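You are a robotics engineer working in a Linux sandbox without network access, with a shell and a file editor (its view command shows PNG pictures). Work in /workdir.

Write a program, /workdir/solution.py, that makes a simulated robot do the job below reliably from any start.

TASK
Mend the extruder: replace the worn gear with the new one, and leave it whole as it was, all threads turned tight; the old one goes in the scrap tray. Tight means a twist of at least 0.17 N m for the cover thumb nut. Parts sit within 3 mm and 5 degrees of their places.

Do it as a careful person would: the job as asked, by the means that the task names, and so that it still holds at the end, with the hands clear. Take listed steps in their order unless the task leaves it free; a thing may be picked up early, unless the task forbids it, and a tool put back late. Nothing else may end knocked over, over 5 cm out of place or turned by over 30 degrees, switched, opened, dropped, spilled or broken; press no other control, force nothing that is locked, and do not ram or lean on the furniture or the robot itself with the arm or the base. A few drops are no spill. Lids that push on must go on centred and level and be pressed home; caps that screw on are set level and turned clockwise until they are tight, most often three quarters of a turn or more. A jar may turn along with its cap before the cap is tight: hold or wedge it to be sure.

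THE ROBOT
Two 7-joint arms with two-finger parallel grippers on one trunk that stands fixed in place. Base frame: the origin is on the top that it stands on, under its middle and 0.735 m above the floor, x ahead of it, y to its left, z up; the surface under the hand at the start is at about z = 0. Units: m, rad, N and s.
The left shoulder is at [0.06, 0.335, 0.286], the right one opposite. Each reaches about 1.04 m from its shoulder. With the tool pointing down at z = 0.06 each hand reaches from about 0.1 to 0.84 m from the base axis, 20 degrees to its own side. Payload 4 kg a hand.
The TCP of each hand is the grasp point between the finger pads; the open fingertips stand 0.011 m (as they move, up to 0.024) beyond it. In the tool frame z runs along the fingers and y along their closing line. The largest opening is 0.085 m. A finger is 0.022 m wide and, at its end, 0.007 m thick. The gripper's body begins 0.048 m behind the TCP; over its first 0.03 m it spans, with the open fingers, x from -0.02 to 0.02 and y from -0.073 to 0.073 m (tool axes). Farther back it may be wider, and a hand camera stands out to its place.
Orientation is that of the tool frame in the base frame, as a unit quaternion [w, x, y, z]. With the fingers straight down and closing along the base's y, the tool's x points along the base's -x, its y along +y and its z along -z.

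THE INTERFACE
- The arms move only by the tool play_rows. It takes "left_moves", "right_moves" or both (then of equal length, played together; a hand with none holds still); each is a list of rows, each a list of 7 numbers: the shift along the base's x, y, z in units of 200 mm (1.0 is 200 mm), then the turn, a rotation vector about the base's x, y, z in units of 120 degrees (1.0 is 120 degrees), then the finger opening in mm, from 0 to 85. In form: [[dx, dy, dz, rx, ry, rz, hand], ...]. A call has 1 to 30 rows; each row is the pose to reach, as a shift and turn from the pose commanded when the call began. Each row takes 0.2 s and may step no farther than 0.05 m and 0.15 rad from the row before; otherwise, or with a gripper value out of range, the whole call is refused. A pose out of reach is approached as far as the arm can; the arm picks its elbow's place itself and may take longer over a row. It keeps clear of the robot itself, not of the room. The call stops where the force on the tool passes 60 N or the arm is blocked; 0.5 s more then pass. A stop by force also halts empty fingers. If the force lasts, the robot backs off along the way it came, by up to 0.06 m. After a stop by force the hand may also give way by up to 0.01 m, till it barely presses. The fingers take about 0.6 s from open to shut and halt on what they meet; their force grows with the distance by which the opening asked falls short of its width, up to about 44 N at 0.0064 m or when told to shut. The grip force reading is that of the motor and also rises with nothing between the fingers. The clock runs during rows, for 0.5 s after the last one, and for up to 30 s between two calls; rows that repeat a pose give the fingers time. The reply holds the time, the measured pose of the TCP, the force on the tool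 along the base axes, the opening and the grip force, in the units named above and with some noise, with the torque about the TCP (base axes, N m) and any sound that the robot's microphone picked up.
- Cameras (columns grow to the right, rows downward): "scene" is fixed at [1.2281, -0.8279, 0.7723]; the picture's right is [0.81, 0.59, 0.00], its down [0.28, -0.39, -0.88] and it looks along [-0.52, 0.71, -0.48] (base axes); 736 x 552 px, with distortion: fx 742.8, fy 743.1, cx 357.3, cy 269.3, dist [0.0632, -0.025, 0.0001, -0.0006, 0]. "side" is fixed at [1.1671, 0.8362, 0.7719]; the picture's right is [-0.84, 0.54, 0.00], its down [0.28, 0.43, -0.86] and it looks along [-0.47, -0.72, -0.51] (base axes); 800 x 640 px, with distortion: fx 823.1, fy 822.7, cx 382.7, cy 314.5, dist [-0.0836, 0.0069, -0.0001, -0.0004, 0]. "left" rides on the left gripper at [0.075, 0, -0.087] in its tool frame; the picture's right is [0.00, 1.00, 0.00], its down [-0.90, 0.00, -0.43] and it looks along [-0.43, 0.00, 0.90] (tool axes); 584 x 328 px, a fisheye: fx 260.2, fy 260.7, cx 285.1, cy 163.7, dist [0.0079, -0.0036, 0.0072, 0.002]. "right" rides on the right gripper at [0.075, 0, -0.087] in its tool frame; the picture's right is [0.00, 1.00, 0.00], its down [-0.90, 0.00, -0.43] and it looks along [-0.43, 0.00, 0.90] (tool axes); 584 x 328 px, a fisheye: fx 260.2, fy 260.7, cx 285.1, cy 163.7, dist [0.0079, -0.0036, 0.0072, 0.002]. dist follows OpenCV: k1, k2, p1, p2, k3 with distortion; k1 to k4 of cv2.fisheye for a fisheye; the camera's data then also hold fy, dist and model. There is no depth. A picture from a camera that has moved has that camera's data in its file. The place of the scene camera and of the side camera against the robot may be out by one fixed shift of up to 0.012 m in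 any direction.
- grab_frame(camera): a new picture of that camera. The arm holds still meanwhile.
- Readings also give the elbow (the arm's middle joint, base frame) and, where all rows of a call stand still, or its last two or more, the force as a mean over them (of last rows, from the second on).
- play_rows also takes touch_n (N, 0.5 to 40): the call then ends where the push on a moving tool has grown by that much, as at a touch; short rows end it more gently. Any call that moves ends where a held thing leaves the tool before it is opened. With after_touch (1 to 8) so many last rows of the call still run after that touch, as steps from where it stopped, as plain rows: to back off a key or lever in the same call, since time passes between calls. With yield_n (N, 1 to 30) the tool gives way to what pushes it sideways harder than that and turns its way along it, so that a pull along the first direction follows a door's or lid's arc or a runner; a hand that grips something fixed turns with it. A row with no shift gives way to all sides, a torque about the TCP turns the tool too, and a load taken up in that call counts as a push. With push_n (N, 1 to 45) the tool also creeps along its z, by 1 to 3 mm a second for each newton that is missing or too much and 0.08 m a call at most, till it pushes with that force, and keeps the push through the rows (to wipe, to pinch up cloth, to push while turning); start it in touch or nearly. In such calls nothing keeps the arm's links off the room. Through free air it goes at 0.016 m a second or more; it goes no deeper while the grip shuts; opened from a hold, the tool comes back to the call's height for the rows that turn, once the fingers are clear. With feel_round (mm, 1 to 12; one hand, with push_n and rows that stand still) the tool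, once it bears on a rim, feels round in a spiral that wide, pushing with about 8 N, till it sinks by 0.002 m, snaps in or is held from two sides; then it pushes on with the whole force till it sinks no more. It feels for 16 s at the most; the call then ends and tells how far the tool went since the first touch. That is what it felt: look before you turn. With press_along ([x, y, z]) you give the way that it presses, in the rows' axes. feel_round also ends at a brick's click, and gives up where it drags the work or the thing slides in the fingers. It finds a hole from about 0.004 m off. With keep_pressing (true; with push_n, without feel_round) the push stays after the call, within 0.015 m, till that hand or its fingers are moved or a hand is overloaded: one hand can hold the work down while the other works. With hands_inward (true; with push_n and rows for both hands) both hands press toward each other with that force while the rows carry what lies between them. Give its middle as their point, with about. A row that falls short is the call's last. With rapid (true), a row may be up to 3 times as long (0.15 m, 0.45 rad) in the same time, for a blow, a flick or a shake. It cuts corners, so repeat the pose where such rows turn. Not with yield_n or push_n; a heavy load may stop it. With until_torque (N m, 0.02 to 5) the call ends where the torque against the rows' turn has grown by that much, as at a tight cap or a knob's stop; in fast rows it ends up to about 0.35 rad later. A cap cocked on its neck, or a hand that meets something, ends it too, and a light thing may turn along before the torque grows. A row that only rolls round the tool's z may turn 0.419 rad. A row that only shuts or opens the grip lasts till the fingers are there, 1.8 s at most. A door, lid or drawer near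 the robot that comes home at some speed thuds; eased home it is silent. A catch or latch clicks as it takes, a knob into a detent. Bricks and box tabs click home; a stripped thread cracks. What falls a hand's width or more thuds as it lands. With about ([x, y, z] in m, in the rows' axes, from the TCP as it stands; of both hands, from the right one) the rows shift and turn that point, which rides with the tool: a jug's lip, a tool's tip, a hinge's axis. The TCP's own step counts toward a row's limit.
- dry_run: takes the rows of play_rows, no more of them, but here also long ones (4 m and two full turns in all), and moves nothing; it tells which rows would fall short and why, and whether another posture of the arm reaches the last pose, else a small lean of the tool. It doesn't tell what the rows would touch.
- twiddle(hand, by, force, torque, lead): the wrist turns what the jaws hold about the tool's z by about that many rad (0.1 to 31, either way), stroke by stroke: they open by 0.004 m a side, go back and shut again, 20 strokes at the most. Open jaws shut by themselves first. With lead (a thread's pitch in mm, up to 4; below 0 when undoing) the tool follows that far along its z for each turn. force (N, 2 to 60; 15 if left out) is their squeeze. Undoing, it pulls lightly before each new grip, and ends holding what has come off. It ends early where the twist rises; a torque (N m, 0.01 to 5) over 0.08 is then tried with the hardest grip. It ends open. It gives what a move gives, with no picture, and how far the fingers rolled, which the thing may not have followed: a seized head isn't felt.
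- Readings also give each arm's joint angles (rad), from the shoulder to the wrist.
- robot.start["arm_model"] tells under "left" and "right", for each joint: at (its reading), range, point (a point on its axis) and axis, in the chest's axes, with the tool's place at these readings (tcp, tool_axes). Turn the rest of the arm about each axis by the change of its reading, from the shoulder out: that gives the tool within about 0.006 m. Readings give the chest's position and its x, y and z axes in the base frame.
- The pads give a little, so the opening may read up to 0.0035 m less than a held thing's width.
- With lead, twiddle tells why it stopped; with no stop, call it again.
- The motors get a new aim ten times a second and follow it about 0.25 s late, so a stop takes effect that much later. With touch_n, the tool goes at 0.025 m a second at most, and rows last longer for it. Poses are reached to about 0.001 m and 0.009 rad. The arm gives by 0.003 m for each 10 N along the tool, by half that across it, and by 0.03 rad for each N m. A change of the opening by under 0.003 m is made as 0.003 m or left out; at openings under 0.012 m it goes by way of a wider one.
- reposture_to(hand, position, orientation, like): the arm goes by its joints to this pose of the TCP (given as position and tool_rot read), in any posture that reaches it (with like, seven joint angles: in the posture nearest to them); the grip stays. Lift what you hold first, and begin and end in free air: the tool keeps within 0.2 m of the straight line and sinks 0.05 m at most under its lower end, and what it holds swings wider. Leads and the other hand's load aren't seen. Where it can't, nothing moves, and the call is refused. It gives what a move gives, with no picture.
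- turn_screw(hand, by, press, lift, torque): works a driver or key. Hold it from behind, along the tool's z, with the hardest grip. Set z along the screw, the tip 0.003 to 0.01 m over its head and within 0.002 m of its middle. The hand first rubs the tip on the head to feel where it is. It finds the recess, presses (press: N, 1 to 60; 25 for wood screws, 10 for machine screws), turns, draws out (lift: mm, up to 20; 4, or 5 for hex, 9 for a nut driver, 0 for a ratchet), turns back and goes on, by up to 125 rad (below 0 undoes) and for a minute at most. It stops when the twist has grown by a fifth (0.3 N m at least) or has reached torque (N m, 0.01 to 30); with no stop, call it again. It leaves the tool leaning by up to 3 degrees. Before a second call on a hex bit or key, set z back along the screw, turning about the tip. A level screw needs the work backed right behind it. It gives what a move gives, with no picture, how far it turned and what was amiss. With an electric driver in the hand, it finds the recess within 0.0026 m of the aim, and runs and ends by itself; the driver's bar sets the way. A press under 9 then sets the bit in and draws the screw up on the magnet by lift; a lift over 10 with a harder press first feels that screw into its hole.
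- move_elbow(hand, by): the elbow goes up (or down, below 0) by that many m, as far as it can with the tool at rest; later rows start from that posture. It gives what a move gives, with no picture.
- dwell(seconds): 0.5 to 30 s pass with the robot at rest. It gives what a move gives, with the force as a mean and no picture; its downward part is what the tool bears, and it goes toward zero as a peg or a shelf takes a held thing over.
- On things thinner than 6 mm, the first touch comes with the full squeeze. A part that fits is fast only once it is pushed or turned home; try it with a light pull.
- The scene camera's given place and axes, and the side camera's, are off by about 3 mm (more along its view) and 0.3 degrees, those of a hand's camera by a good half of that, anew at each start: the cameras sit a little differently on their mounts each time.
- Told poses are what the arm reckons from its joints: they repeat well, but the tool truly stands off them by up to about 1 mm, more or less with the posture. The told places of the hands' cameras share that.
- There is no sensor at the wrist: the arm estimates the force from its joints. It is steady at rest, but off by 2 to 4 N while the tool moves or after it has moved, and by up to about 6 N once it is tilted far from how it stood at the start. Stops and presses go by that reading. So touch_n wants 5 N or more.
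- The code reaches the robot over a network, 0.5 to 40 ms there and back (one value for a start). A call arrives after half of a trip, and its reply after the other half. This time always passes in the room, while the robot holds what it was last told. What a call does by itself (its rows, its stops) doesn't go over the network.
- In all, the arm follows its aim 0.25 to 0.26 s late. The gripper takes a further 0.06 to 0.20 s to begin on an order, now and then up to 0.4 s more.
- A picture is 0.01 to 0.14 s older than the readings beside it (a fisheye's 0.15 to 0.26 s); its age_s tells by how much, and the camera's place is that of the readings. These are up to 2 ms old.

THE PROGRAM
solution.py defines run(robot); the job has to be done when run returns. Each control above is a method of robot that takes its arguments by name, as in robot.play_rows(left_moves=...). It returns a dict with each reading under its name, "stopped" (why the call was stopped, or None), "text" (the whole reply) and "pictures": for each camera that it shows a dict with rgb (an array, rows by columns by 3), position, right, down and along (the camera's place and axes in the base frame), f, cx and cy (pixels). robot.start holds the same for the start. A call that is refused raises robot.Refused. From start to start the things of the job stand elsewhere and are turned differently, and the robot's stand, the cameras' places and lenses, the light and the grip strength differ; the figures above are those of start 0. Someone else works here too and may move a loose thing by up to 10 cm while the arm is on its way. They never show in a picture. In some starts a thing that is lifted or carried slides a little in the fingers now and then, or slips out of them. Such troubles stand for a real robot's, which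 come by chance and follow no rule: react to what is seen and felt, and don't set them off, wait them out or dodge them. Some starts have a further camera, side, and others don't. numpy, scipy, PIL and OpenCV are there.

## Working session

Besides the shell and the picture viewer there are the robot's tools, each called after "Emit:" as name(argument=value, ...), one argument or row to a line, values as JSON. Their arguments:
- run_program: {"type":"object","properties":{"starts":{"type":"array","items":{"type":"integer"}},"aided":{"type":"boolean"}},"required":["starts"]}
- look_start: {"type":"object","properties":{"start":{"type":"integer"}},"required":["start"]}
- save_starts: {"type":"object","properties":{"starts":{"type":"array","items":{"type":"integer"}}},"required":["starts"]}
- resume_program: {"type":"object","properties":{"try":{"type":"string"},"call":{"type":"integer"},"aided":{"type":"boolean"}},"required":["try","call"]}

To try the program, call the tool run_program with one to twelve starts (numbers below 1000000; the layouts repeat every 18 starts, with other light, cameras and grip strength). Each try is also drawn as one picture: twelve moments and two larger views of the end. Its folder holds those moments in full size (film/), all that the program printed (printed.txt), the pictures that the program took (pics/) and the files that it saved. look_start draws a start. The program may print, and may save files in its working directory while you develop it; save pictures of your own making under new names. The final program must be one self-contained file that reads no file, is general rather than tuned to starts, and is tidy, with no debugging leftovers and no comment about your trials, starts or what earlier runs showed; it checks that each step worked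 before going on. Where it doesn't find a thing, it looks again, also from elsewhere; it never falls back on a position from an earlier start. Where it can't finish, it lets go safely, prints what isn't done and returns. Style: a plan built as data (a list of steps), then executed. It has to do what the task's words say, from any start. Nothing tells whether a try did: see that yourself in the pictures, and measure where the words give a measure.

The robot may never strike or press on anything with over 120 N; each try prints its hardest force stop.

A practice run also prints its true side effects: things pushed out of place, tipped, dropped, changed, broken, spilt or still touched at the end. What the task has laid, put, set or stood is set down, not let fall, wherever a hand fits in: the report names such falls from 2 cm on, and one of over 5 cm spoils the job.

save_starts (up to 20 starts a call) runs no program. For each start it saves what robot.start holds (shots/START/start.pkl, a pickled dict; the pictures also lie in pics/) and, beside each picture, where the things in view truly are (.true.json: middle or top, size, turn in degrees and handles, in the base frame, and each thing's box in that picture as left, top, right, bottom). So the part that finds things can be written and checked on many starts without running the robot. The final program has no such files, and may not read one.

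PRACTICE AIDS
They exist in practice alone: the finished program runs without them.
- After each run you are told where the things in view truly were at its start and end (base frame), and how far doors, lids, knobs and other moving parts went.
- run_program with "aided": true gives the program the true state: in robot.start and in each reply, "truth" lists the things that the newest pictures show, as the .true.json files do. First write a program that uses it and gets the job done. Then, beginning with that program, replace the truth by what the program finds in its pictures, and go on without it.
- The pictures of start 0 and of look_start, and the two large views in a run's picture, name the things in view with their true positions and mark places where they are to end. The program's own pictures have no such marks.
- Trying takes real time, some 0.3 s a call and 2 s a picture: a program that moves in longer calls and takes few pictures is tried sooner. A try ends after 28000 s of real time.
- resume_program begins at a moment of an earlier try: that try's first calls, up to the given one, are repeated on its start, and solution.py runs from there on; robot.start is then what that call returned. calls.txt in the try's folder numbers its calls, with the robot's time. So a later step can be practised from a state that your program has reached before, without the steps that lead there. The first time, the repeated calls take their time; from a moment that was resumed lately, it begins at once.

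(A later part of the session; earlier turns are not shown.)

```bash
cd /workdir; grep -n "STEP\|!!\|= check\|= screw_down\|= examine\|= missing" runs/031_start2027/log.txt | cut -c1-190 | head -90; grep -n "STUD_TIP\|PITCH\|lead_in" src/b_parts.py src/a_head.py
```

```text
1:STEP spread arms call 0
6:STEP find extruder call 4
21:STEP search new gear call 17
27:STEP search tray call 21
30:STEP remove first nut call 22
148:!! remove first nut: the first nut does not come undone
189:!! remove first nut: the first nut is not in its seat
206:    = examine first nut False posture 0 (568.9 -124.0 11.0) yaw0.2 tilt0.0 rough (388.4 -8.7 11.0) yaw0.2 tilt0.0
219:    = examine first nut False posture 0 (568.9 -124.0 11.0) yaw0.2 tilt0.0 rough (728.4 -15.3 11.0) yaw0.2 tilt0.0
235:    = examine first nut True posture 2 (578.1 -157.1 11.0) yaw0.2 tilt0.0 rough (577.0 -155.9 11.0) yaw0.2 tilt0.0
236:STEP check cover call 193
241:!! check cover: the cover does not lie in its place
245:    = check_cover (569.9 -73.4 0.0) yaw0.6 tilt0.0
246:STEP remove second nut call 200
365:!! remove second nut: the second nut does not come undone
391:STEP check cover call 323
396:    = check_cover (568.5 -73.6 0.0) yaw0.7 tilt0.0
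397:STEP remove cover call 327
415:STEP remove bearing call 340
435:STEP remove idler call 355
455:STEP scrap worn gear call 370
484:STEP install new gear call 392
510:    = missing_from_seat new gear False
511:STEP install idler call 411
537:    = missing_from_seat idler False
538:STEP install bearing call 430
561:    = missing_from_seat bearing False
562:STEP install cover call 446
588:    = check_cover (568.8 -74.1 0.0) yaw0.6 tilt0.0
589:STEP start thread first nut call 465
606:    = examine first nut True posture 2 (577.6 -158.2 11.0) yaw0.2 tilt0.0 rough (578.1 -157.1 11.0) yaw0.2 tilt0.0
607:!! start thread first nut: there is no room for the fingers round the first nut
624:    = examine first nut True posture 2 (578.4 -157.4 11.0) yaw0.2 tilt0.0 rough (577.6 -158.2 11.0) yaw0.2 tilt0.0
655:    = examine first nut True posture 2 (632.0 -250.8 11.0) yaw0.6 tilt0.0 rough (633.0 -251.1 11.0) yaw0.6 tilt0.0
683:    = examine first nut True posture 1 (630.1 -251.4 11.0) yaw178.0 tilt0.0 rough (632.0 -250.8 11.0) yaw0.6 tilt0.0
701:    = examine first nut True posture 1 (630.3 -250.7 11.0) yaw-179.0 tilt0.0 rough (630.1 -251.4 11.0) yaw178.0 tilt0.0
731:    = examine first nut True posture 1 (632.2 -255.0 11.0) yaw-177.6 tilt0.0 rough (633.2 -254.2 11.0) yaw-179.4 tilt0.0
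759:    = examine first nut True posture 0 (630.5 -255.7 11.0) yaw-177.6 tilt0.0 rough (632.2 -255.0 11.0) yaw-177.6 tilt0.0
821:STEP tighten first nut call 637
867:    = screw_down undone 55.2
985:!! tighten first nut: the first nut does not come undone
1018:    = screw_down undone 46.2
1103:!! tighten first nut: the first nut went tight before it was down
1181:    = check_cover (567.0 -76.2 0.0) yaw1.1 tilt0.0
1182:!! tighten first nut: the first nut did not go into its seat
1266:    = screw_down undone 14.1
1337:!! tighten first nut: the first nut is not in its seat
1354:    = examine first nut False posture 0 (568.0 -128.2 11.0) yaw1.1 tilt0.0 rough (387.8 -13.7 11.0) yaw1.1 tilt0.0
1367:    = examine first nut False posture 0 (568.0 -128.2 11.0) yaw1.1 tilt0.0 rough (729.9 -19.0 11.0) yaw1.1 tilt0.0
1383:    = examine first nut False posture 0 (568.0 -128.2 11.0) yaw1.1 tilt0.0 rough (692.9 -377.8 11.0) yaw1.1 tilt0.0
1398:    = examine first nut False posture 0 (568.0 -128.2 11.0) yaw1.1 tilt0.0 rough (736.3 -240.9 11.0) yaw1.1 tilt0.0
1411:    = examine first nut False posture 0 (568.0 -128.2 11.0) yaw1.1 tilt0.0 rough (390.2 -241.7 11.0) yaw1.1 tilt0.0
1426:    = examine first nut False posture 0 (568.0 -128.2 11.0) yaw1.1 tilt0.0 rough (731.5 -101.0 11.0) yaw1.1 tilt0.0
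1439:    = examine first nut False posture 0 (568.0 -128.2 11.0) yaw1.1 tilt0.0 rough (732.9 -273.0 11.0) yaw1.1 tilt0.0
1454:    = examine first nut False posture 0 (568.0 -128.2 11.0) yaw1.1 tilt0.0 rough (391.2 -89.6 11.0) yaw1.1 tilt0.0
1467:    = examine first nut False posture 0 (568.0 -128.2 11.0) yaw1.1 tilt0.0 rough (746.0 -124.7 11.0) yaw1.1 tilt0.0
1482:    = examine first nut False posture 0 (568.0 -128.2 11.0) yaw1.1 tilt0.0 rough (731.6 201.1 11.0) yaw1.1 tilt0.0
1496:    = examine first nut False posture 0 (568.0 -128.2 11.0) yaw1.1 tilt0.0 rough (410.2 170.8 11.0) yaw1.1 tilt0.0
1513:    = examine first nut False posture 0 (568.0 -128.2 11.0) yaw1.1 tilt0.0 rough (396.5 -53.5 11.0) yaw1.1 tilt0.0
1526:    = examine first nut False posture 0 (568.0 -128.2 11.0) yaw1.1 tilt0.0 rough (744.1 -26.7 11.0) yaw1.1 tilt0.0
1542:    = examine first nut False posture 0 (568.0 -128.2 11.0) yaw1.1 tilt0.0 rough (411.0 -181.3 11.0) yaw1.1 tilt0.0
1555:    = examine first nut False posture 0 (568.0 -128.2 11.0) yaw1.1 tilt0.0 rough (520.8 -65.1 11.0) yaw1.1 tilt0.0
1571:    = examine first nut False posture 0 (568.0 -128.2 11.0) yaw1.1 tilt0.0 rough (737.6 -308.9 11.0) yaw1.1 tilt0.0
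1584:    = examine first nut False posture 0 (568.0 -128.2 11.0) yaw1.1 tilt0.0 rough (727.6 -209.1 11.0) yaw1.1 tilt0.0
1599:    = examine first nut False posture 0 (568.0 -128.2 11.0) yaw1.1 tilt0.0 rough (606.9 236.6 11.0) yaw1.1 tilt0.0
1612:    = examine first nut False posture 0 (568.0 -128.2 11.0) yaw1.1 tilt0.0 rough (610.6 252.7 11.0) yaw1.1 tilt0.0
1626:    = examine first nut False posture 0 (568.0 -128.2 11.0) yaw1.1 tilt0.0 rough (643.0 233.3 11.0) yaw1.1 tilt0.0
1640:    = examine first nut False posture 0 (568.0 -128.2 11.0) yaw1.1 tilt0.0 rough (394.9 30.5 11.0) yaw1.1 tilt0.0
1655:    = examine first nut False posture 0 (568.0 -128.2 11.0) yaw1.1 tilt0.0 rough (728.5 -355.1 11.0) yaw1.1 tilt0.0
1670:    = examine first nut False posture 0 (568.0 -128.2 11.0) yaw1.1 tilt0.0 rough (743.9 -326.8 11.0) yaw1.1 tilt0.0
1683:    = examine first nut False posture 0 (568.0 -128.2 11.0) yaw1.1 tilt0.0 rough (727.9 -323.1 11.0) yaw1.1 tilt0.0
1698:    = examine first nut False posture 0 (568.0 -128.2 11.0) yaw1.1 tilt0.0 rough (730.6 -55.0 11.0) yaw1.1 tilt0.0
1711:    = examine first nut False posture 0 (568.0 -128.2 11.0) yaw1.1 tilt0.0 rough (386.0 -27.7 11.0) yaw1.1 tilt0.0
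1728:    = examine first nut False posture 0 (568.0 -128.2 11.0) yaw1.1 tilt0.0 rough (724.4 160.9 11.0) yaw1.1 tilt0.0
1740:    = examine first nut False posture 0 (568.0 -128.2 11.0) yaw1.1 tilt0.0 rough (742.4 161.3 11.0) yaw1.1 tilt0.0
1741:!! tighten first nut: the first nut is nowhere to be seen
1757:    = examine first nut False posture 0 (568.0 -128.2 11.0) yaw1.1 tilt0.0 rough (387.7 -11.7 11.0) yaw1.1 tilt0.0
1770:    = examine first nut False posture 0 (568.0 -128.2 11.0) yaw1.1 tilt0.0 rough (729.9 -17.0 11.0) yaw1.1 tilt0.0
1786:    = examine first nut False posture 0 (568.0 -128.2 11.0) yaw1.1 tilt0.0 rough (699.0 -379.7 11.0) yaw1.1 tilt0.0
1801:    = examine first nut False posture 0 (568.0 -128.2 11.0) yaw1.1 tilt0.0 rough (726.2 -239.1 11.0) yaw1.1 tilt0.0
1814:    = examine first nut False posture 0 (568.0 -128.2 11.0) yaw1.1 tilt0.0 rough (390.3 -243.7 11.0) yaw1.1 tilt0.0
1829:    = examine first nut False posture 0 (568.0 -128.2 11.0) yaw1.1 tilt0.0 rough (733.5 -99.0 11.0) yaw1.1 tilt0.0
1842:    = examine first nut False posture 0 (568.0 -128.2 11.0) yaw1.1 tilt0.0 rough (734.8 -267.0 11.0) yaw1.1 tilt0.0
1857:    = examine first nut False posture 0 (568.0 -128.2 11.0) yaw1.1 tilt0.0 rough (391.3 -91.6 11.0) yaw1.1 tilt0.0
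1870:    = examine first nut False posture 0 (568.0 -128.2 11.0) yaw1.1 tilt0.0 rough (726.1 -129.1 11.0) yaw1.1 tilt0.0
1885:    = examine first nut False posture 0 (568.0 -128.2 11.0) yaw1.1 tilt0.0 rough (731.6 201.1 11.0) yaw1.1 tilt0.0
1899:    = examine first nut False posture 0 (568.0 -128.2 11.0) yaw1.1 tilt0.0 rough (410.2 170.8 11.0) yaw1.1 tilt0.0
1916:    = examine first nut False posture 0 (568.0 -128.2 11.0) yaw1.1 tilt0.0 rough (394.5 -53.6 11.0) yaw1.1 tilt0.0
1929:    = examine first nut False posture 0 (568.0 -128.2 11.0) yaw1.1 tilt0.0 rough (744.0 -24.7 11.0) yaw1.1 tilt0.0
1945:    = examine first nut False posture 0 (568.0 -128.2 11.0) yaw1.1 tilt0.0 rough (410.9 -173.3 11.0) yaw1.1 tilt0.0
src/b_parts.py:78:    lead_in: float = 0.0        # how far it slides down its shaft, pins or studs
src/b_parts.py:121:                grasps=(grasp_at(0, 0, 34.5, 16),), lead_in=37 * MM, falls=(128 * DEG, np.pi),
src/b_parts.py:127:           least_match=0.75, grasps=(grasp_at(0, 0, 25.5, 24.6),), lead_in=7 * MM,
src/b_parts.py:131:               9 * MM, DARK, least_match=0.4, grasps=(grasp_at(0, 0, 24.5, 28),), lead_in=13 * MM)
src/b_parts.py:135:COVER = Kind(COVER_RIMS[0], COVER_RIMS, 6 * MM, TEAL, period=np.pi, lead_in=14 * MM,
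src/b_parts.py:141:IDLER = Kind(IDLER_RIMS[0], IDLER_RIMS, 11 * MM, RED, period=2 * np.pi, lead_in=15 * MM,
src/b_parts.py:155:PITCH = 1 * MM
src/b_parts.py:156:STUD_TIP = 5.7 * MM     # how far above its seat a nut rests before the thread takes it
```

```bash
cd /workdir; dev/lg 031_start2027 193 200 170; echo ...; dev/lg 031_start2027 620 668 190
```

```text
  #193 PIC p018 right
      fit 0.46 (578.3 -157.0 11.0) yaw0.2
      fit 0.51 (578.5 -155.2 11.0) yaw2.5
      fit 0.68 (578.1 -157.1 11.0) yaw0.2
    = examine first nut True posture 2 (578.1 -157.1 11.0) yaw0.2 rough (577.0 -155.9 11.0) yaw0.2
STEP check cover call 193
  #194 r roll<travel  (577.6 -136.6 168.1) yaw-95.8 F(-3 -1 3) Tz-0.11 o=85.1/0 w=0.43 ez=0.49 
  #195 r glide  (568.6 -71.3 168.0) yaw-89.9 F(-1 -1 -1) Tz-0.13 o=85.1/0 w=0.46 ez=0.48 
  #196 r glide  (568.4 -72.4 152.4) yaw-90.0 F(-1 0 1) Tz-0.06 o=85.1/0 w=0.45 ez=0.47 
  #197 PIC p019 right
!! check cover: the cover does not lie in its place
  #198 r glide  (568.8 -72.5 168.5) yaw-90.0 F(-2 0 0) Tz-0.18 o=85.1/0 w=0.47 ez=0.48 
  #199 r glide  (569.3 -72.1 151.9) yaw-90.0 F(-2 -1 2) Tz-0.03 o=85.1/0 w=0.46 ez=0.47 
  #200 PIC p020 right
    = check_cover (569.9 -73.4 0.0) yaw0.6
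STEP remove second nut call 200
...
  #620 r catch_thread  (570.9 -126.1 127.9) yaw120.1 F(-0 0 5) Tz-0.11 o=23.5/40 w=-1.22 ez=0.60 
  #621 r catch_thread  (570.7 -126.0 127.9) yaw120.2 F(-1 0 3) Tz-0.09 o=23.5/40 w=-1.22 ez=0.59 
  #622 r tug  (570.8 -126.1 132.2) yaw120.2 F(-2 -0 -0) Tz-0.12 o=23.5/40 w=-1.22 ez=0.60 
    = tug True
  #623 r insert  (570.6 -126.2 133.5) yaw120.2 F(-2 -1 -2) Tz-0.18 o=23.5/40 w=-1.22 ez=0.60 
  #624 r glide  (570.9 -126.4 168.5) yaw120.1 F(0 0 -0) Tz-0.15 o=23.5/40 w=-1.24 ez=0.61 
  #625 r glide  (569.7 -125.7 167.6) yaw179.9 F(-1 -0 2) Tz-0.16 o=23.5/39 w=-0.33 ez=0.61 
  #626 PIC p090 right
    = grip_seen first nut depth0 (1.4 0.0 -21.9) yaw-90.0
  #627 r glide  (568.6 -126.6 133.9) yaw179.9 F(-1 1 -0) Tz-0.14 o=23.5/40 w=-0.33 ez=0.60 
  #628 PIC p091 right
  #629 r feel_down {6} (567.4 -125.1 127.4) yaw179.9 F(-2 1 3) Tz-0.05 o=23.5/40 w=-0.34 ez=0.60 ['row 6: TOUCH']
    = feel_down short -1.2
  #630 r relax  (567.4 -125.1 127.4) yaw179.9 F(-1 0 3) Tz-0.03 o=23.5/40 w=-0.34 ez=0.60 
  #631 r catch_thread  (567.4 -125.1 127.4) yaw179.9 F(-2 -0 6) Tz-0.03 o=23.5/40 w=-0.34 ez=0.60 
  #632 PIC p092 right
    = grip_seen first nut depth0 (0.2 0.1 -21.9) yaw-90.0
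  #633 r catch_thread  (568.1 -123.5 127.0) yaw120.3 F(3 3 2) Tz-0.17 o=23.5/40 w=-1.22 ez=0.59 
  #634 r catch_thread  (567.9 -123.6 127.1) yaw120.3 F(3 3 0) Tz-0.17 o=23.5/40 w=-1.22 ez=0.60 
  #635 r tug  (565.8 -124.6 127.0) yaw120.1 F(2 4 -7) Tz-0.11 o=23.5/40 w=-1.22 ez=0.60 
  #636 r tug  (565.7 -124.7 126.9) yaw120.1 F(-0 3 1) Tz-0.11 o=23.5/40 w=-1.22 ez=0.60 
    = tug False
  #637 r set_jaws<let_go  (565.9 -126.1 126.8) yaw120.1 F(-0 1 -1) Tz-0.16 o=38.7/0 w=-1.22 ez=0.60 
STEP tighten first nut call 637
    = feel_down short -0.7
  #638 r roll<screw_down  (566.0 -126.1 126.8) yaw120.1 F(-0 1 -1) Tz-0.16 o=33.7/0 w=-1.22 ez=0.60 
  #639 r roll  (569.4 -126.0 127.2) yaw120.1 F(-4 -0 1) Tz-0.14 o=33.7/0 w=-1.22 ez=0.60 
  #640 r roll<screw_down  (569.3 -126.0 127.1) yaw-23.9 F(-2 -1 0) Tz-0.04 o=33.7/0 w=1.72 ez=0.52 
  #641 r set_jaws<close_on  (569.2 -125.8 128.2) yaw-24.0 F(-1 0 -2) Tz-0.09 o=24.4/40 w=1.72 ez=0.52 
  #642 r roll<screw_down {'until_torque': 0.25} (569.9 -127.7 124.8) yaw43.5 F(-4 -3 -6) Tz-0.15 o=24.0/40 w=-2.12 ez=0.52 
  #643 r roll<screw_down  (570.2 -127.8 124.8) yaw43.1 F(-3 -1 -0) Tz-0.17 o=34.1/0 w=-2.12 ez=0.52 
  #644 r roll  (570.0 -127.9 124.7) yaw43.1 F(-3 -1 -0) Tz-0.17 o=34.1/0 w=-2.12 ez=0.52 
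  #645 r roll<screw_down  (569.4 -126.0 127.7) yaw-48.3 F(-0 1 3) Tz-0.09 o=33.7/0 w=1.33 ez=0.53 
  #646 r set_jaws<close_on  (570.4 -125.4 128.3) yaw-48.7 F(2 -0 -1) Tz-0.08 o=24.0/40 w=1.33 ez=0.53 
  #647 r roll<screw_down {'until_torque': 0.25} (568.5 -128.1 125.3) yaw18.6 F(-2 -5 -2) Tz-0.11 o=24.0/39 w=-2.46 ez=0.48 
  #648 r roll<screw_down  (568.5 -128.1 125.1) yaw18.4 F(-2 -2 1) Tz-0.07 o=33.7/0 w=-2.46 ez=0.48 
  #649 r roll  (568.5 -128.5 124.9) yaw18.4 F(-2 -2 1) Tz-0.06 o=33.7/0 w=-2.46 ez=0.48 
  #650 r roll<screw_down  (569.5 -126.4 127.4) yaw-53.4 F(1 -2 1) Tz-0.16 o=33.7/0 w=1.25 ez=0.53 
  #651 r set_jaws<close_on  (570.8 -125.6 127.7) yaw-53.5 F(2 1 0) Tz-0.13 o=24.4/40 w=1.25 ez=0.53 
  #652 r roll<screw_down {'until_torque': 0.25} (569.1 -127.9 125.2) yaw13.8 F(-2 -8 -3) Tz-0.13 o=24.4/40 w=-2.53 ez=0.47 
  #653 r roll<screw_down  (569.1 -128.2 124.8) yaw13.7 F(-0 1 -1) Tz-0.15 o=33.2/0 w=-2.53 ez=0.47 
  #654 r roll  (569.0 -128.6 124.5) yaw13.7 F(0 1 -1) Tz-0.15 o=33.2/0 w=-2.53 ez=0.47 
  #655 r roll<screw_down  (569.7 -126.3 127.8) yaw-54.6 F(-0 -2 2) Tz-0.16 o=33.2/0 w=1.20 ez=0.52 
  #656 r set_jaws<close_on  (570.5 -125.5 127.8) yaw-54.6 F(2 -0 1) Tz-0.20 o=24.4/40 w=1.20 ez=0.52 
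  #657 r roll<screw_down {'until_torque': 0.25} (568.9 -127.6 125.5) yaw12.9 tilt0.5 F(-2 -7 -3) Tz-0.21 o=24.4/40 w=-2.55 ez=0.47 
  #658 r roll<screw_down  (568.9 -128.0 124.8) yaw12.2 F(-2 1 -0) Tz-0.11 o=33.2/0 w=-2.56 ez=0.47 
  #659 r roll  (568.8 -128.1 124.6) yaw12.2 F(-2 1 -0) Tz-0.10 o=33.2/0 w=-2.56 ez=0.47 
  #660 r roll<screw_down  (570.2 -126.5 127.4) yaw-54.4 F(-1 -2 2) Tz-0.01 o=33.2/0 w=1.20 ez=0.52 
  #661 r set_jaws<close_on  (570.4 -125.2 127.6) yaw-54.3 F(1 2 0) Tz-0.19 o=24.0/40 w=1.20 ez=0.52 
  #662 r roll<screw_down {'until_torque': 0.25} (568.8 -127.0 125.8) yaw13.0 tilt0.5 F(-2 -5 -5) Tz-0.04 o=24.0/40 w=-2.56 ez=0.47 
  #663 r roll<screw_down  (568.8 -128.0 124.9) yaw12.7 F(-2 -1 0) Tz-0.18 o=33.7/0 w=-2.55 ez=0.47 
  #664 r roll  (568.8 -128.3 124.5) yaw12.9 F(-2 -1 0) Tz-0.17 o=33.7/0 w=-2.55 ez=0.47 
  #665 r roll<screw_down  (570.1 -125.9 127.7) yaw-54.3 F(-2 -1 -1) Tz-0.18 o=33.7/0 w=1.19 ez=0.51 
  #666 r set_jaws<close_on  (570.6 -125.4 127.8) yaw-54.3 F(1 2 1) Tz-0.05 o=24.4/39 w=1.19 ez=0.51 
  #667 r roll<screw_down {'until_torque': 0.25} (569.1 -126.5 126.2) yaw13.4 tilt0.5 F(-4 -6 -3) Tz-0.06 o=24.0/40 w=-2.52 ez=0.45 
  #668 r roll<screw_down  (569.3 -126.7 126.7) yaw13.6 F(-3 -0 0) Tz-0.17 o=34.1/0 w=-2.52 ez=0.45 
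```

```bash
cd /workdir; cat src/a_head.py | head -60; cat src/b_parts.py
```

```text
"""Mend the extruder: strip it, scrap the worn gear, fit the new one and build it up again.

Every frame used here has z up. A part's frame lies in the middle of its underside. A hand's
frame lies at its TCP, with y along the closing line and the camera on its -x side. The
extruder's frame lies on the table under the gear shaft, with y along the cover and x along
the idler's handle.
"""
from dataclasses import dataclass, replace
from functools import cached_property
from itertools import islice

import cv2
import numpy as np
from scipy.ndimage import map_coordinates
from scipy.optimize import differential_evolution
from scipy.spatial.transform import Rotation

MM = 0.001
DEG = np.pi / 180
UP = np.array([0.0, 0.0, 1.0])


# ---------------------------------------------------------------- geometry

def turn(vector):
    return Rotation.from_rotvec(vector).as_matrix()


def wrap(angle, period=2 * np.pi):
    return (angle + period / 2) % period - period / 2


@dataclass
class Pose:
    p: np.ndarray
    R: np.ndarray

    def __matmul__(self, other):
        return Pose(self.place(other.p), self.R @ other.R)

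    def place(self, points):
        return points @ self.R.T + self.p

    def inverse(self):
        return Pose(-self.R.T @ self.p, self.R.T)

    def raised(self, height):
        return Pose(self.p + height * UP, self.R)

    def at_height(self, z):
        return self.raised(z - self.p[2])

    def levelled(self):
        return upright(*self.p, self.yaw)

    def apart(self, other):
        """The level distance to another pose."""
        return np.hypot(*(self.p - other.p)[:2])

    @property
# ---------------------------------------------------------------- the things of the job

WIDEST = 85 * MM
FINGER_HALF_WIDTH = 11 * MM


def finger_length(opening):
    """How far the fingertips stand below the TCP."""
    return 23.4 * MM - 12.4 * MM * ((opening - 12 * MM) / (73 * MM)) ** 2


@dataclass(eq=False)
class Grasp:
    """A way to hold a part: the hand's pose in the part's frame and the width between the pads."""
    hand: Pose
    width: float

    @property
    def opening(self):
        return min(self.width + 14 * MM, WIDEST)

    @property
    def leans(self):
        return self.hand.tilt > DEG

    def leaning(self, angle):
        """This hold with the hand tilted about its closing line, the fingertips no lower."""
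        corner = upright(np.sign(angle) * FINGER_HALF_WIDTH, 0, -finger_length(self.width))
        pivot = upright(corner.p[0] / 2, 0, corner.p[2]) @ Pose(np.zeros(3), turn([0, angle, 0]))
        return Grasp(self.hand @ pivot @ corner.inverse(), self.width)


def grasp_at(x, y, z, width, yaw=-90):
    """A grasp, given in mm and degrees."""
    return Grasp(upright(x * MM, y * MM, z * MM, yaw * DEG), width * MM)


@dataclass(frozen=True)
class Colour:
    hue: float
    saturation: tuple = (0.3, 1.0)


DARK, RED, TEAL = Colour(None), Colour(2 * DEG), Colour(182 * DEG)
YELLOW, BROWN = Colour(43 * DEG, (0.5, 1.0)), Colour(26 * DEG, (0.15, 0.5))
BRASS = Colour(43 * DEG)


@dataclass
class Piece:
    """A convex piece of a part. Without a colour it only hides what lies behind it."""
    points: np.ndarray
    colour: Colour = None


def drum(radius, low, high, y=0):
    """Points on the edges of a cylinder, given in mm."""
    return np.array([(radius * np.cos(angle), y + radius * np.sin(angle), z)
                     for angle in np.arange(0, 360, 15) * DEG for z in (low, high)]) * MM


def brick(xs, ys, zs):
    """The corners of a box, given in mm."""
    return np.array([(x, y, z) for x in xs for y in ys for z in zs]) * MM


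@dataclass(eq=False)
class Kind:
    """What a thing looks like and how it is held."""
    outline: Rim
    details: list               # the rims by which its pose is measured
    height: float
    colour: Colour
    period: float = 0.0         # the turn after which it looks the same, 0 if round
    teeth: int = 0
    least_match: float = 0.5    # from which on it counts as seen
    grasps: tuple = ()          # the one for fitting it, then others for getting it out of a corner
    lead_in: float = 0.0        # how far it slides down its shaft, pins or studs
    falls: tuple = ()           # the tilts about its x axis at which it rests if it falls over
    pieces: tuple = ()          # its shape for telling those apart, the widest piece first
    swings: tuple = ()          # once fallen: the hand's poses before and after a quarter turn

    @property
    def colours(self):
        return list({piece.colour for piece in self.pieces if piece.colour} | {self.colour})

    @property
    def turns(self):
        """The turns about its axis that make no difference."""
        step = 2 * np.pi / self.teeth if self.teeth else self.period or 15 * DEG
        return [upright(yaw=yaw) for yaw in np.arange(0, 2 * np.pi - 1e-6, step)]


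def fallen(kind, tilt):
    """The kind of thing that a part is while it lies tilted back about its x axis."""
    shapes = [piece.points @ turn([-tilt, 0, 0]).T for piece in kind.pieces]
    low, high = np.concatenate(shapes).min(axis=0), np.concatenate(shapes).max(axis=0)
    middle = (shapes[0].min(axis=0) + shapes[0].max(axis=0)) / 2
    origin = np.array([0, middle[1], low[2]])
    low, high, width = low - origin, high - origin, high[0] - low[0]
    pivot = upright((low[0] + high[0]) / 2, 0, middle[2] - origin[2])
    quarter = Pose(np.zeros(3), turn([90 * DEG, 0, 0]))
    swings = []
    for yaw, lean in ((-90 * DEG, 35 * DEG), (90 * DEG, 55 * DEG)):     # less on the camera's side
        # The fingertips' corners clear the board at first, and all but touch it at the end.
        tips = np.array([0, FINGER_HALF_WIDTH * np.cos(lean) + low[1] - 2 * MM,
                         FINGER_HALF_WIDTH * np.sin(lean) - pivot.p[2] + MM])
        hand = Pose(tips, turn([-lean, 0, 0])) @ upright(z=finger_length(width), yaw=yaw)
        swings.append((pivot @ hand, pivot.at_height(-low[1]) @ quarter @ hand))
    grasp = Grasp(pivot @ upright(z=finger_length(width) - 4 * MM, yaw=-90 * DEG), width)
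    return Kind(square_rim(*low[:2] / MM, *high[:2] / MM, 0, high[2] / MM), [], high[2],
                kind.colour, kind.period if tilt == np.pi else 2 * np.pi,
                grasps=(grasp, *kind.grasps[1:]), swings=swings,
                pieces=[replace(piece, points=shape - origin)
                        for piece, shape in zip(kind.pieces, shapes)])


def gear_kind(colour):
    hub = [round_rim(7.7, 25, 25), round_rim(4.46, 25, 25, hole=True)]
    return Kind(round_rim(19, 0, 8), hub, 25 * MM, colour, teeth=20,
                grasps=(grasp_at(0, 0, 34.5, 16),), lead_in=37 * MM, falls=(128 * DEG, np.pi),
                pieces=(Piece(drum(21.2, 0, 8), colour), Piece(drum(8, 8, 25), colour)))


NEW_GEAR, WORN_GEAR = gear_kind(YELLOW), gear_kind(BROWN)
NUT = Kind(round_rim(12.2, 0, 14), [round_rim(11.9, 0.5, 14), round_rim(3, 14, 14)], 14 * MM, DARK,
           least_match=0.75, grasps=(grasp_at(0, 0, 25.5, 24.6),), lead_in=7 * MM,
           falls=(np.pi / 2, np.pi),
           pieces=(Piece(drum(12.3, 4, 14), DARK), Piece(drum(8.5, 0, 4), BRASS)))
BEARING = Kind(round_rim(13, 0, 9), [round_rim(12.5, 9, 9), round_rim(6.2, 9, 9, hole=True)],
               9 * MM, DARK, least_match=0.4, grasps=(grasp_at(0, 0, 24.5, 28),), lead_in=13 * MM)
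COVER_RIMS = [box_rim(24, 62, 11, 0, 6), round_rim(14.4, 0, 6, hole=True),
              round_rim(7.9, 0, 6, (0, -30.9), hole=True),
              round_rim(7.9, 0, 6, (0, 30.9), hole=True)]
COVER = Kind(COVER_RIMS[0], COVER_RIMS, 6 * MM, TEAL, period=np.pi, lead_in=14 * MM,
             grasps=(grasp_at(0, 0, 16.5, 48), grasp_at(0, 38, 16.5, 48),
                     grasp_at(16.6, 0, 24, 14.7)))
IDLER_RIMS = [straight_rim([(-27, -6, -6, -6), (6, -6, 26, -6), (27, -4, 46, -4), (46, -3, 46, 3),
                            (46, 4, 27, 4), (26, 6, -27, 6), (-27, 5, -27, -5)], 0, 11),
              round_rim(3, 11, 11, (-21, 0), hole=True), round_rim(3, 11, 11, (21, 0), hole=True)]
IDLER = Kind(IDLER_RIMS[0], IDLER_RIMS, 11 * MM, RED, period=2 * np.pi, lead_in=15 * MM,
             grasps=(grasp_at(9.5, 0, 16.5, 73), grasp_at(20, 0, 26, 12, yaw=0),
                     grasp_at(-20, 0, 26, 12, yaw=0)),
             falls=(np.pi / 2, np.pi),
             pieces=(Piece(brick((-27, 27), (-6, 6), (0, 11)), RED),
                     Piece(brick((27, 46), (-4, 4), (0, 11)), RED),
                     Piece(brick((-4, 4), (-10, -6), (0, 1)), RED),
                     Piece(brick((-4, 4), (-10, -6), (10, 11)), RED),
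                     Piece(drum(6, 1, 10, y=-12))))
POST_RIMS = joined(round_rim(6.8, 0, 0, (0, -52)), round_rim(6.8, 0, 0, (0, 52)))
POST_TOPS = Kind(POST_RIMS, [POST_RIMS], 0.0, BRASS, period=np.pi)      # the cover lies on them
TRAY_RIM = box_rim(50, 42.5, 6, 0, 24)
TRAY = Kind(TRAY_RIM, [TRAY_RIM], 24 * MM, RED, period=np.pi)
TRAY_FLOOR = 4 * MM
PITCH = 1 * MM
STUD_TIP = 5.7 * MM     # how far above its seat a nut rests before the thread takes it


@dataclass(eq=False)
class Thing:
    """A thing of the job, and what is known of it."""
    name: str
    kind: Kind
    seat: Pose = None           # its place in the extruder's frame
    seated: bool = False
    pose: Pose = None           # where it was last seen or left, in the base frame
    lost: bool = False          # it has to be looked for, near that pose first
    undone: float = 0.0         # of a nut: how far it has been turned back, at most

    def __post_init__(self):
        self.postures = [self.kind] + [fallen(self.kind, tilt) for tilt in self.kind.falls]


def job_things():
    return {thing.name: thing for thing in [
        Thing("first nut", NUT, upright(0, -0.052, 0.101), seated=True),
        Thing("second nut", NUT, upright(0, 0.052, 0.101), seated=True),
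        Thing("cover", COVER, upright(0, 0, 0.095), seated=True),
        Thing("bearing", BEARING, upright(0, 0, 0.094), seated=True),
        Thing("idler", IDLER, upright(0, 0.0263, 0.080), seated=True),
        Thing("worn gear", WORN_GEAR, upright(0, 0, 0.069), seated=True),
        Thing("new gear", NEW_GEAR, upright(0, 0, 0.069)),
        Thing("tray", TRAY)]}


def box_distance(points, half):
    """The level distance of points from a centred box, below 0 inside it."""
    outside = np.abs(points[..., :2]) - half
    return np.linalg.norm(np.maximum(outside, 0), axis=-1) + np.minimum(outside.max(axis=-1), 0)


@dataclass
class Block:
    """The room that something takes up: an upright box with its pose in the middle of its top."""
    pose: Pose
    half: tuple
    corner: float = 0.0
    hollow: bool = False

    def distance(self, points):
        local = self.pose.inverse().place(points)
        gap = box_distance(local, np.subtract(self.half, self.corner)) - self.corner
        if self.hollow:
            gap = np.maximum(gap, -gap - 3 * MM)
        return np.where(local[..., 2] < 4 * MM, gap, 1.0)


def block_of(kind, pose):
    low, high = kind.outline.points.min(axis=0), kind.outline.points.max(axis=0)
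    return Block(pose.levelled() @ upright(*(low + high) / 2, kind.height), (high - low) / 2,
                 0 if kind.period else high[0], kind is TRAY)


def clearance(points, blocks):
    """For each row of points, the least level distance to the blocks that are as high."""
    return np.min([np.ones(points.shape[:-1])] + [block.distance(points) for block in blocks],
                  axis=(0, -1))


# The service board and what is fixed to it, in the extruder's frame: the extruder's foot, its
# body and the idler's handle, the two rails of the cover's rest and a peg.
BOARD_TOP = 0.011
BOARD_HALF = np.array([0.15, 0.30])
FIXTURES = [Block(upright(0, 0, 0.020), (0.042, 0.072)),
            Block(upright(0, 0, 0.110), (0.028, 0.066)),
            Block(upright(0.037, 0.026, 0.091), (0.010, 0.004)),
            Block(upright(-0.108, -0.117, 0.020), (0.014, 0.004)),
            Block(upright(-0.108, -0.199, 0.020), (0.014, 0.004)),
            Block(upright(-0.031, -0.124, 0.040), (0.007, 0.007))]
COVER_REST = upright(-0.108, -0.158, 0.020)
```

```bash
cd /workdir; cat dev/vp.py | head -40; cat build.sh; grep -h "= screw_down" runs/031_*/log.txt runs/021_*/log.txt runs/020_*/log.txt | awk '{print $4}' | sort -n | tr '\n' ' '
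```

```text
exec(open('/workdir/dev/vt.py').read())
import re,os
def spots(name,pats):
    out=[]
    for pat in pats:
      for d in sorted(glob.glob(f'runs/{pat}_*')):
        for l in open(d+'/log.txt'):
            m=re.search(r'PIC (p\d+) (\w+)',l)
            if m: pic=m[1]; cam=m[2]
            m=re.search(r'= spot (%s) r(\d+) \(([-\d. ]+)\) yaw([-\d.]+)'%name,l)
            if m and cam in('left','right'): out.append((d,pic,upright(*np.array(m[3].split(),float)*MM,float(m[4])*DEG),int(m[2])))
    return out
TH=job_things()
def fits(v,postures,rough):
    out=[]
    for kind in postures:
        pose_of=lambda x: rough@upright(x[0],x[1],0,x[2])
        sw=10*DEG if postures[0].period else kind.period/2
        b=differential_evolution(lambda x:-v.agreement(kind,pose_of(x)),[(-.012,.012),(-.012,.012),(-sw,sw)],popsize=10,maxiter=30,tol=2e-3,recombination=.9,seed=0,polish=False)
        out.append((-b.fun,kind,pose_of(b.x)))
    return out
def show(v,kind,pose,half=45,S=2.6):
    u,w=v.pixels(pose.place(np.array([0,0,.008]))); x0=int(np.clip(u-half,0,584-2*half)); y0=int(np.clip(w-half,0,328-2*half))
    im=vw.gam(cv2.resize(v.data['rgb'][y0:y0+2*half,x0:x0+2*half],None,fx=S,fy=S,interpolation=cv2.INTER_CUBIC)).copy()
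    for pc in kind.pieces:
        c=np.int32(((np.stack(v.pixels(pose.place(pc.points)),1)-[x0,y0])+.5)*S); cv2.polylines(im,[cv2.convexHull(c)],True,(255,0,255) if pc.colour else (0,255,0),1)
    return im
#!/bin/bash
cd /workdir; cat src/a_head.py src/b_parts.py src/c_view.py src/d_arm.py src/e_job.py > solution.py
[ "$1" = dev ] && cat src/z_dev.py >> solution.py
python3 -m py_compile solution.py && wc -l solution.py
3.6 3.7 4.0 4.0 4.0 4.0 4.1 4.1 4.1 4.1 4.1 4.1 4.2 4.2 4.2 4.2 4.2 4.2 4.2 4.2 4.2 4.3 4.3 4.3 4.3 4.3 4.3 4.3 4.3 4.3 4.3 4.3 4.3 4.3 4.4 4.4 4.4 4.4 4.4 4.4 4.4 4.4 4.4 4.4 4.4 4.4 4.4 4.4 4.4 4.4 4.5 4.5 4.5 4.5 4.5 4.5 4.5 4.5 4.5 4.6 4.6 4.6 4.6 4.6 4.6 4.7 4.7 4.7 9.5 9.7 14.1 46.2 55.2 
```

```bash
cd /workdir; cat src/c_view.py; sed -n 60,121p src/a_head.py
```

```text
# ---------------------------------------------------------------- seeing

def ramp(value, zero, one):
    return np.clip((value - zero) / (one - zero), 0, 1)


class View:
    """One picture, and the finding of known things in it."""

    def __init__(self, picture, white=1.0, shift=0.0):
        self.data = picture
        self.rgb = picture["rgb"].astype(np.float32) / np.float32(white)
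        self.position = np.array(picture["position"]) + shift
        self.axes = np.stack([picture["right"], picture["down"], picture["along"]], axis=1)
        self.known_cues = {}

    def pixels(self, points):
        x, y, z = np.moveaxis((points - self.position) @ self.axes, -1, 0)
        k = self.data["dist"]
        if self.data["model"] == "fisheye":
            radius = np.hypot(x, y) + 1e-9
            angle = np.arctan2(radius, z)
            scale = angle * np.polyval([k[3], k[2], k[1], k[0], 1], angle ** 2) / radius
            u, v = x * scale, y * scale
        else:
            x, y = x / z, y / z
            r2 = x * x + y * y
            scale = np.polyval([k[4], k[1], k[0], 1], np.minimum(r2, 1))
            u = x * scale + 2 * k[2] * x * y + k[3] * (r2 + 2 * x * x)
            v = y * scale + 2 * k[3] * x * y + k[2] * (r2 + 2 * y * y)
        return self.data["f"] * u + self.data["cx"], self.data["fy"] * v + self.data["cy"]

    def sample(self, image, points):
        u, v = self.pixels(points)
        return map_coordinates(image, [v, u], order=1, cval=0.0)

    def grey_of(self, points):
        """The colour in which this camera shows the grey surface at these points."""
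        colours = np.stack([self.sample(self.rgb[..., i], points) for i in range(3)], axis=1)
        top = colours.max(axis=1)
        plain = (top > 0) & (top - colours.min(axis=1) < 0.25 * top)
        colours, top = colours[plain], top[plain]
        return np.median(colours[top >= np.median(top)], axis=0) if len(top) > 10 else None

    def cues(self, colour):
        """Two images: how like the colour each pixel is, and a linear one for exact edges."""
        if colour not in self.known_cues:
            self.known_cues[colour] = self.dark_cues() if colour is DARK else self.hue_cues(colour)
        return self.known_cues[colour]

    def dark_cues(self):
        """Unlike a shadow, a dark part is less blue than the board round it."""
        red, _, blue = np.moveaxis(cv2.GaussianBlur(np.log(self.rgb + 0.02), (0, 0), 1.2), -1, 0)
        warmth, bright = red - blue, self.rgb.max(axis=-1)
        cue = warmth - 0.04 * blue
        board = np.float32((np.abs(warmth) < 0.07) & (bright > 0.15))
        usual = cv2.blur(cue * board, (81, 81)) / (cv2.blur(board, (81, 81)) + 0.05)
        grey = ramp(warmth, 0.3, 0.2) * ramp(bright, 1.25, 0.9) * ramp(bright, 0.06, 0.12)
        return 1.5 * ramp(cue - usual, 0.02, 0.11) * grey, np.clip(1 - bright, -0.2, 1)

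    def hue_cues(self, colour):
        red, green, blue = np.moveaxis(self.rgb, -1, 0)
        bright = self.rgb.max(axis=-1)
        chroma = (red - (green + blue) / 2 + 0.866j * (green - blue)) * np.exp(-1j * colour.hue)
        saturation = np.abs(chroma) / (bright + 0.05 * bright.mean())
        low, high = colour.saturation
        not_too_vivid = ramp(saturation, high + 0.1, high)
        like = ramp(np.abs(np.angle(chroma)), 20 * DEG, 12 * DEG)
        like *= ramp(saturation, 0.7 * low, 1.2 * low) * not_too_vivid
        return like, np.maximum(chroma.real - 0.6 * np.abs(chroma.imag), 0) * not_too_vivid

    @cached_property
    def slopes(self):
        """How steeply each colour changes down and across the picture."""
        return np.stack(np.gradient(cv2.GaussianBlur(np.log(self.rgb + 0.05), (0, 0), 0.7),
                                    axis=(0, 1)))

    def wall_seen(self, rim, pose):
        """How wide the wall looks at each point of a rim; below 0 where it faces away."""
        eye = pose.inverse().place(self.position)
        return ((eye[:2] - rim.points) * rim.normals).sum(axis=1) / eye[2] * (rim.high - rim.low)

    def outline_pairs(self, kind, pose):
        """Points just inside the thing's outline, and their partners just outside it."""
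        rim = kind.outline
        gap = (5 if kind.teeth else 2.5) * MM
        blur = 4 * np.linalg.norm(pose.p - self.position) / self.data["f"]
        outer_z = np.where(self.wall_seen(rim, pose) > 0, rim.low, rim.high)
        return (np.c_[rim.points - gap * rim.normals, np.full(len(outer_z), rim.high)],
                np.c_[rim.points + max(gap, blur) * rim.normals, outer_z])

    def edge_pairs(self, kind, pose):
        """Close pairs of points that straddle each visible edge of the thing."""
        inner, outer = [], []
        for rim in kind.details:
            wall = self.wall_seen(rim, pose)
            wide = wall > 3 * MM
            for z, seen in ((rim.high, wide | (wall < 0.3 * MM)), (rim.low, wide)):
                points, normals = rim.points[seen], rim.normals[seen]
                for gap in (0.4 * MM, 1.0 * MM):
                    inner.append(np.c_[points - gap * normals, np.full(len(points), z)])
                    outer.append(np.c_[points + gap * normals, np.full(len(points), z)])
        return np.concatenate(inner), np.concatenate(outer)

    def match(self, kind, pose, share=0.7):
        """How well the thing's outline stands out at this pose, over that share of its length."""
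        like = self.cues(kind.colour)[0]
        inner, outer = (self.sample(like, pose.place(p)) for p in self.outline_pairs(kind, pose))
        return np.quantile(inner - outer, 1 - share)

    def fit(self, kind, guess, leeway, axes=np.eye(3)):
        """The best pose within leeway (x, y, z, then turns about them) of the guess."""
        image = self.cues(kind.colour)[1]
        pairs = np.stack(self.edge_pairs(kind, guess)) @ guess.R.T
        free = np.flatnonzero(leeway)

        def spread(values):
            change = np.zeros((values.shape[1], 6))
            change[:, free] = values.T * np.array(leeway)[free]
            return guess.p + change[:, :3] @ axes.T, turn(change[:, 3:] @ axes.T)

        def cost(values):
            places, turns = spread(values)
            points = pairs[:, None] @ turns.transpose(0, 2, 1) + places[:, None]
            inner, outer = self.sample(image, points)
            contrast = np.maximum(inner - outer, 0).mean(axis=1)
            return -contrast * (1 - 0.02 * (values ** 2).sum(axis=0))

        best = differential_evolution(cost, [(-1, 1)] * len(free), popsize=12, maxiter=80,
                                      tol=5e-4, recombination=0.9, seed=0, polish=False,
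                                      x0=np.zeros(len(free)), vectorized=True,
                                      updating="deferred")
        places, turns = spread(best.x[:, None])
        pose = Pose(places[0], turns[0] @ guess.R)
        return pose @ upright(yaw=self.tooth_angle(kind, pose)) if kind.teeth else pose

    def tooth_angle(self, kind, pose):
        """The turn from the x axis of a gear's pose to its nearest tooth."""
        angles = np.arange(360) * DEG
        ring = np.c_[np.cos(angles), np.sin(angles), np.zeros(360)] * 19.5 * MM + 2.5 * MM * UP
        like = self.sample(self.cues(kind.colour)[1], pose.place(ring))
        return np.angle(like @ np.exp(1j * kind.teeth * angles)) / kind.teeth

    def candidates(self, kind, centre, reach):
        """Rough poses of the thing, upright at the height of centre and within reach of it."""
        cell = 2 * MM
        rim, like = kind.outline, np.max([self.cues(colour)[0] for colour in kind.colours], axis=0)
        size = int(np.hypot(*rim.points.T).max() / cell) + 6
        half = (np.array(reach) / cell).astype(int) + size
        grid = np.moveaxis(np.mgrid[-half[0]:half[0] + 1, -half[1]:half[1] + 1], 0, -1) * cell
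        planes = [np.dstack([grid, np.full(grid.shape[:2], z)]) for z in (rim.low, rim.high)]
        planes = planes[1:] if kind is BEARING else planes
        plan = np.min([self.sample(like, centre.place(plane)) for plane in planes], axis=0)
        yaws = np.arange(-0.5 * kind.period, 0.5 * kind.period, 7.5 * DEG) if kind.period else [0]
        scores = []
        for yaw in yaws:
            kernel = np.zeros((2 * size + 1, 2 * size + 1), np.float32)
            for gap in (-4 * MM, -2.5 * MM, 3 * MM, 5 * MM):
                points = (rim.points + gap * rim.normals) @ turn(yaw * UP)[:2, :2].T
                cells = np.round(points / cell).astype(int) + size
                np.add.at(kernel, tuple(cells.T), -np.sign(gap) / (2 * len(points)))
            scores.append(cv2.filter2D(plan, -1, kernel)[size:-size, size:-size])
        score, which = np.max(scores, axis=0), np.argmax(scores, axis=0)
        peaks = np.argwhere(score >= np.maximum(cv2.dilate(score, np.ones((11, 11))), 0.25))
        peaks = peaks[np.argsort(-score[tuple(peaks.T)])]
        return [centre @ upright(*grid[i + size, j + size], 0, yaws[which[i, j]]) for i, j in peaks]

    def find(self, kind, centre, reach):
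        return self.clearest(kind, self.candidates(kind, centre, reach)[:4])

    def clearest(self, kind, rough_poses):
        """The exact pose, near one of these, at which the thing is seen most clearly, or None."""
        leeway = [5 * MM, 5 * MM, 0, 0, 0, 6 * DEG if kind.period else 0]
        poses = [self.fit(kind, pose, leeway) for pose in rough_poses]
        return max((pose for pose in poses if self.match(kind, pose) > kind.least_match),
                   key=lambda pose: self.match(kind, pose) + self.match(kind, pose, share=0.9),
                   default=None)

    def agreement(self, kind, pose):
        """How well the part, drawn at this pose, stands out: in its colours and by sharp edges."""
        eye = pose.inverse().place(self.position)
        colours, drawn = kind.colours, np.zeros(self.rgb.shape[:2], np.uint8)
        for piece in sorted(kind.pieces, key=lambda p: -np.linalg.norm(p.points.mean(0) - eye)):
            corners = np.int32(16 * np.stack(self.pixels(pose.place(piece.points)), axis=1))
            label = colours.index(piece.colour) + 1 if piece.colour else 0
            cv2.fillConvexPoly(drawn, cv2.convexHull(corners), label, shift=4)
        reach = 2 * int(np.ceil(3 * MM * self.data["f"] / np.linalg.norm(eye))) + 1
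        x, y, width, height = cv2.boundingRect(drawn)
        box = np.s_[max(y - reach, 0):y + height + reach, max(x - reach, 0):x + width + reach]
        drawn = drawn[box]
        border = (cv2.dilate(drawn, np.ones((reach, reach))) > 0) & (drawn == 0)
        likes = np.minimum([0 * drawn] + [self.cues(colour)[0][box] for colour in colours], 1)
        if not border.any():
            return 0.0
        inside, spill = np.choose(drawn, likes)[drawn > 0].mean(), likes.max(axis=0)[border].mean()
        normals = np.stack(np.gradient(np.float32(drawn > 0)))
        edge = normals.any(axis=0)
        normals = normals[:, edge] / np.hypot(*normals[:, edge])
        slopes = (self.slopes[(slice(None), *box)][:, edge] * normals[..., None]).sum(axis=0)
        sharp = ramp(np.abs(slopes).max(axis=-1), 0.02, 0.08).mean()
        return (inside - spill + sharp) / 2

    def shows_plainly(self, pose):
        """Whether a hand camera shows this place above the dark fingers and off the dark margin."""
        (u, v), data = self.pixels(pose.p), self.data
        return v < data["cy"] + 0.04 * data["fy"] and abs(u - data["cx"]) < 0.85 * data["f"]


def fit_posture(views, kind, rough, swivel):
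    """How well the part agrees with all views in this posture near a rough pose, and where."""
    def pose_of(values):
        return rough @ upright(values[0], values[1], 0, values[2])

    best = differential_evolution(
        lambda values: -np.mean([view.agreement(kind, pose_of(values)) for view in views]),
        [(-15 * MM, 15 * MM), (-15 * MM, 15 * MM), (-swivel, swivel)],
        popsize=15, maxiter=40, tol=2e-3, recombination=0.9, seed=0, polish=False)
    return -best.fun, kind, pose_of(best.x)
    @property
    def yaw(self):
        return np.arctan2(self.R[1, 0] - self.R[0, 1], self.R[0, 0] + self.R[1, 1])

    @property
    def tilt(self):
        return np.arccos(np.clip(self.R[2, 2], -1, 1))


def upright(x=0.0, y=0.0, z=0.0, yaw=0.0):
    return Pose(np.array([x, y, z], float), turn(yaw * UP))


@dataclass
class Rim:
    """An upright wall of a part, as points with normals that lead out of the material."""
    points: np.ndarray
    normals: np.ndarray
    low: float
    high: float


def round_rim(radius, low, high, at=(0, 0), hole=False):
    """A circle, given in mm."""
    count = 4 * int(np.clip(radius, 6, 12))
    angles = (np.arange(count) + 0.5) * 2 * np.pi / count
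    normals = np.c_[np.cos(angles), np.sin(angles)]
    return Rim((at + radius * normals) * MM, -normals if hole else normals, low * MM, high * MM)


def joined(first, second):
    return Rim(np.r_[first.points, second.points], np.r_[first.normals, second.normals],
               first.low, first.high)


def straight_rim(sides, low, high):
    """Sides (x0, y0, x1, y1) that have the material on their left, given in mm."""
    points, normals = [], []
    for side in np.array(sides, float):
        along = side[2:] - side[:2]
        length = np.hypot(*along)
        count = int(np.ceil(length / 3))
        points += [side[:2] + along * (i + 0.5) / count for i in range(count)]
        normals += [[along[1] / length, -along[0] / length]] * count
    return Rim(np.array(points) * MM, np.array(normals), low * MM, high * MM)


def square_rim(x0, y0, x1, y1, low, high):
    """A rectangle, given in mm."""
    return straight_rim([(x0, y0, x1, y0), (x1, y0, x1, y1), (x1, y1, x0, y1), (x0, y1, x0, y0)],
                        low, high)


def box_rim(half_x, half_y, corner, low, high):
    """A rectangle with round corners, given in mm."""
    x, y = half_x - corner, half_y - corner
    sides = straight_rim([(half_x, -y, half_x, y), (x, half_y, -x, half_y),
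                          (-half_x, y, -half_x, -y), (-x, -half_y, x, -half_y)], low, high)
    arcs = round_rim(corner, low, high)
    arcs.points += np.sign(arcs.normals) * [x * MM, y * MM]
    return joined(sides, arcs)
```

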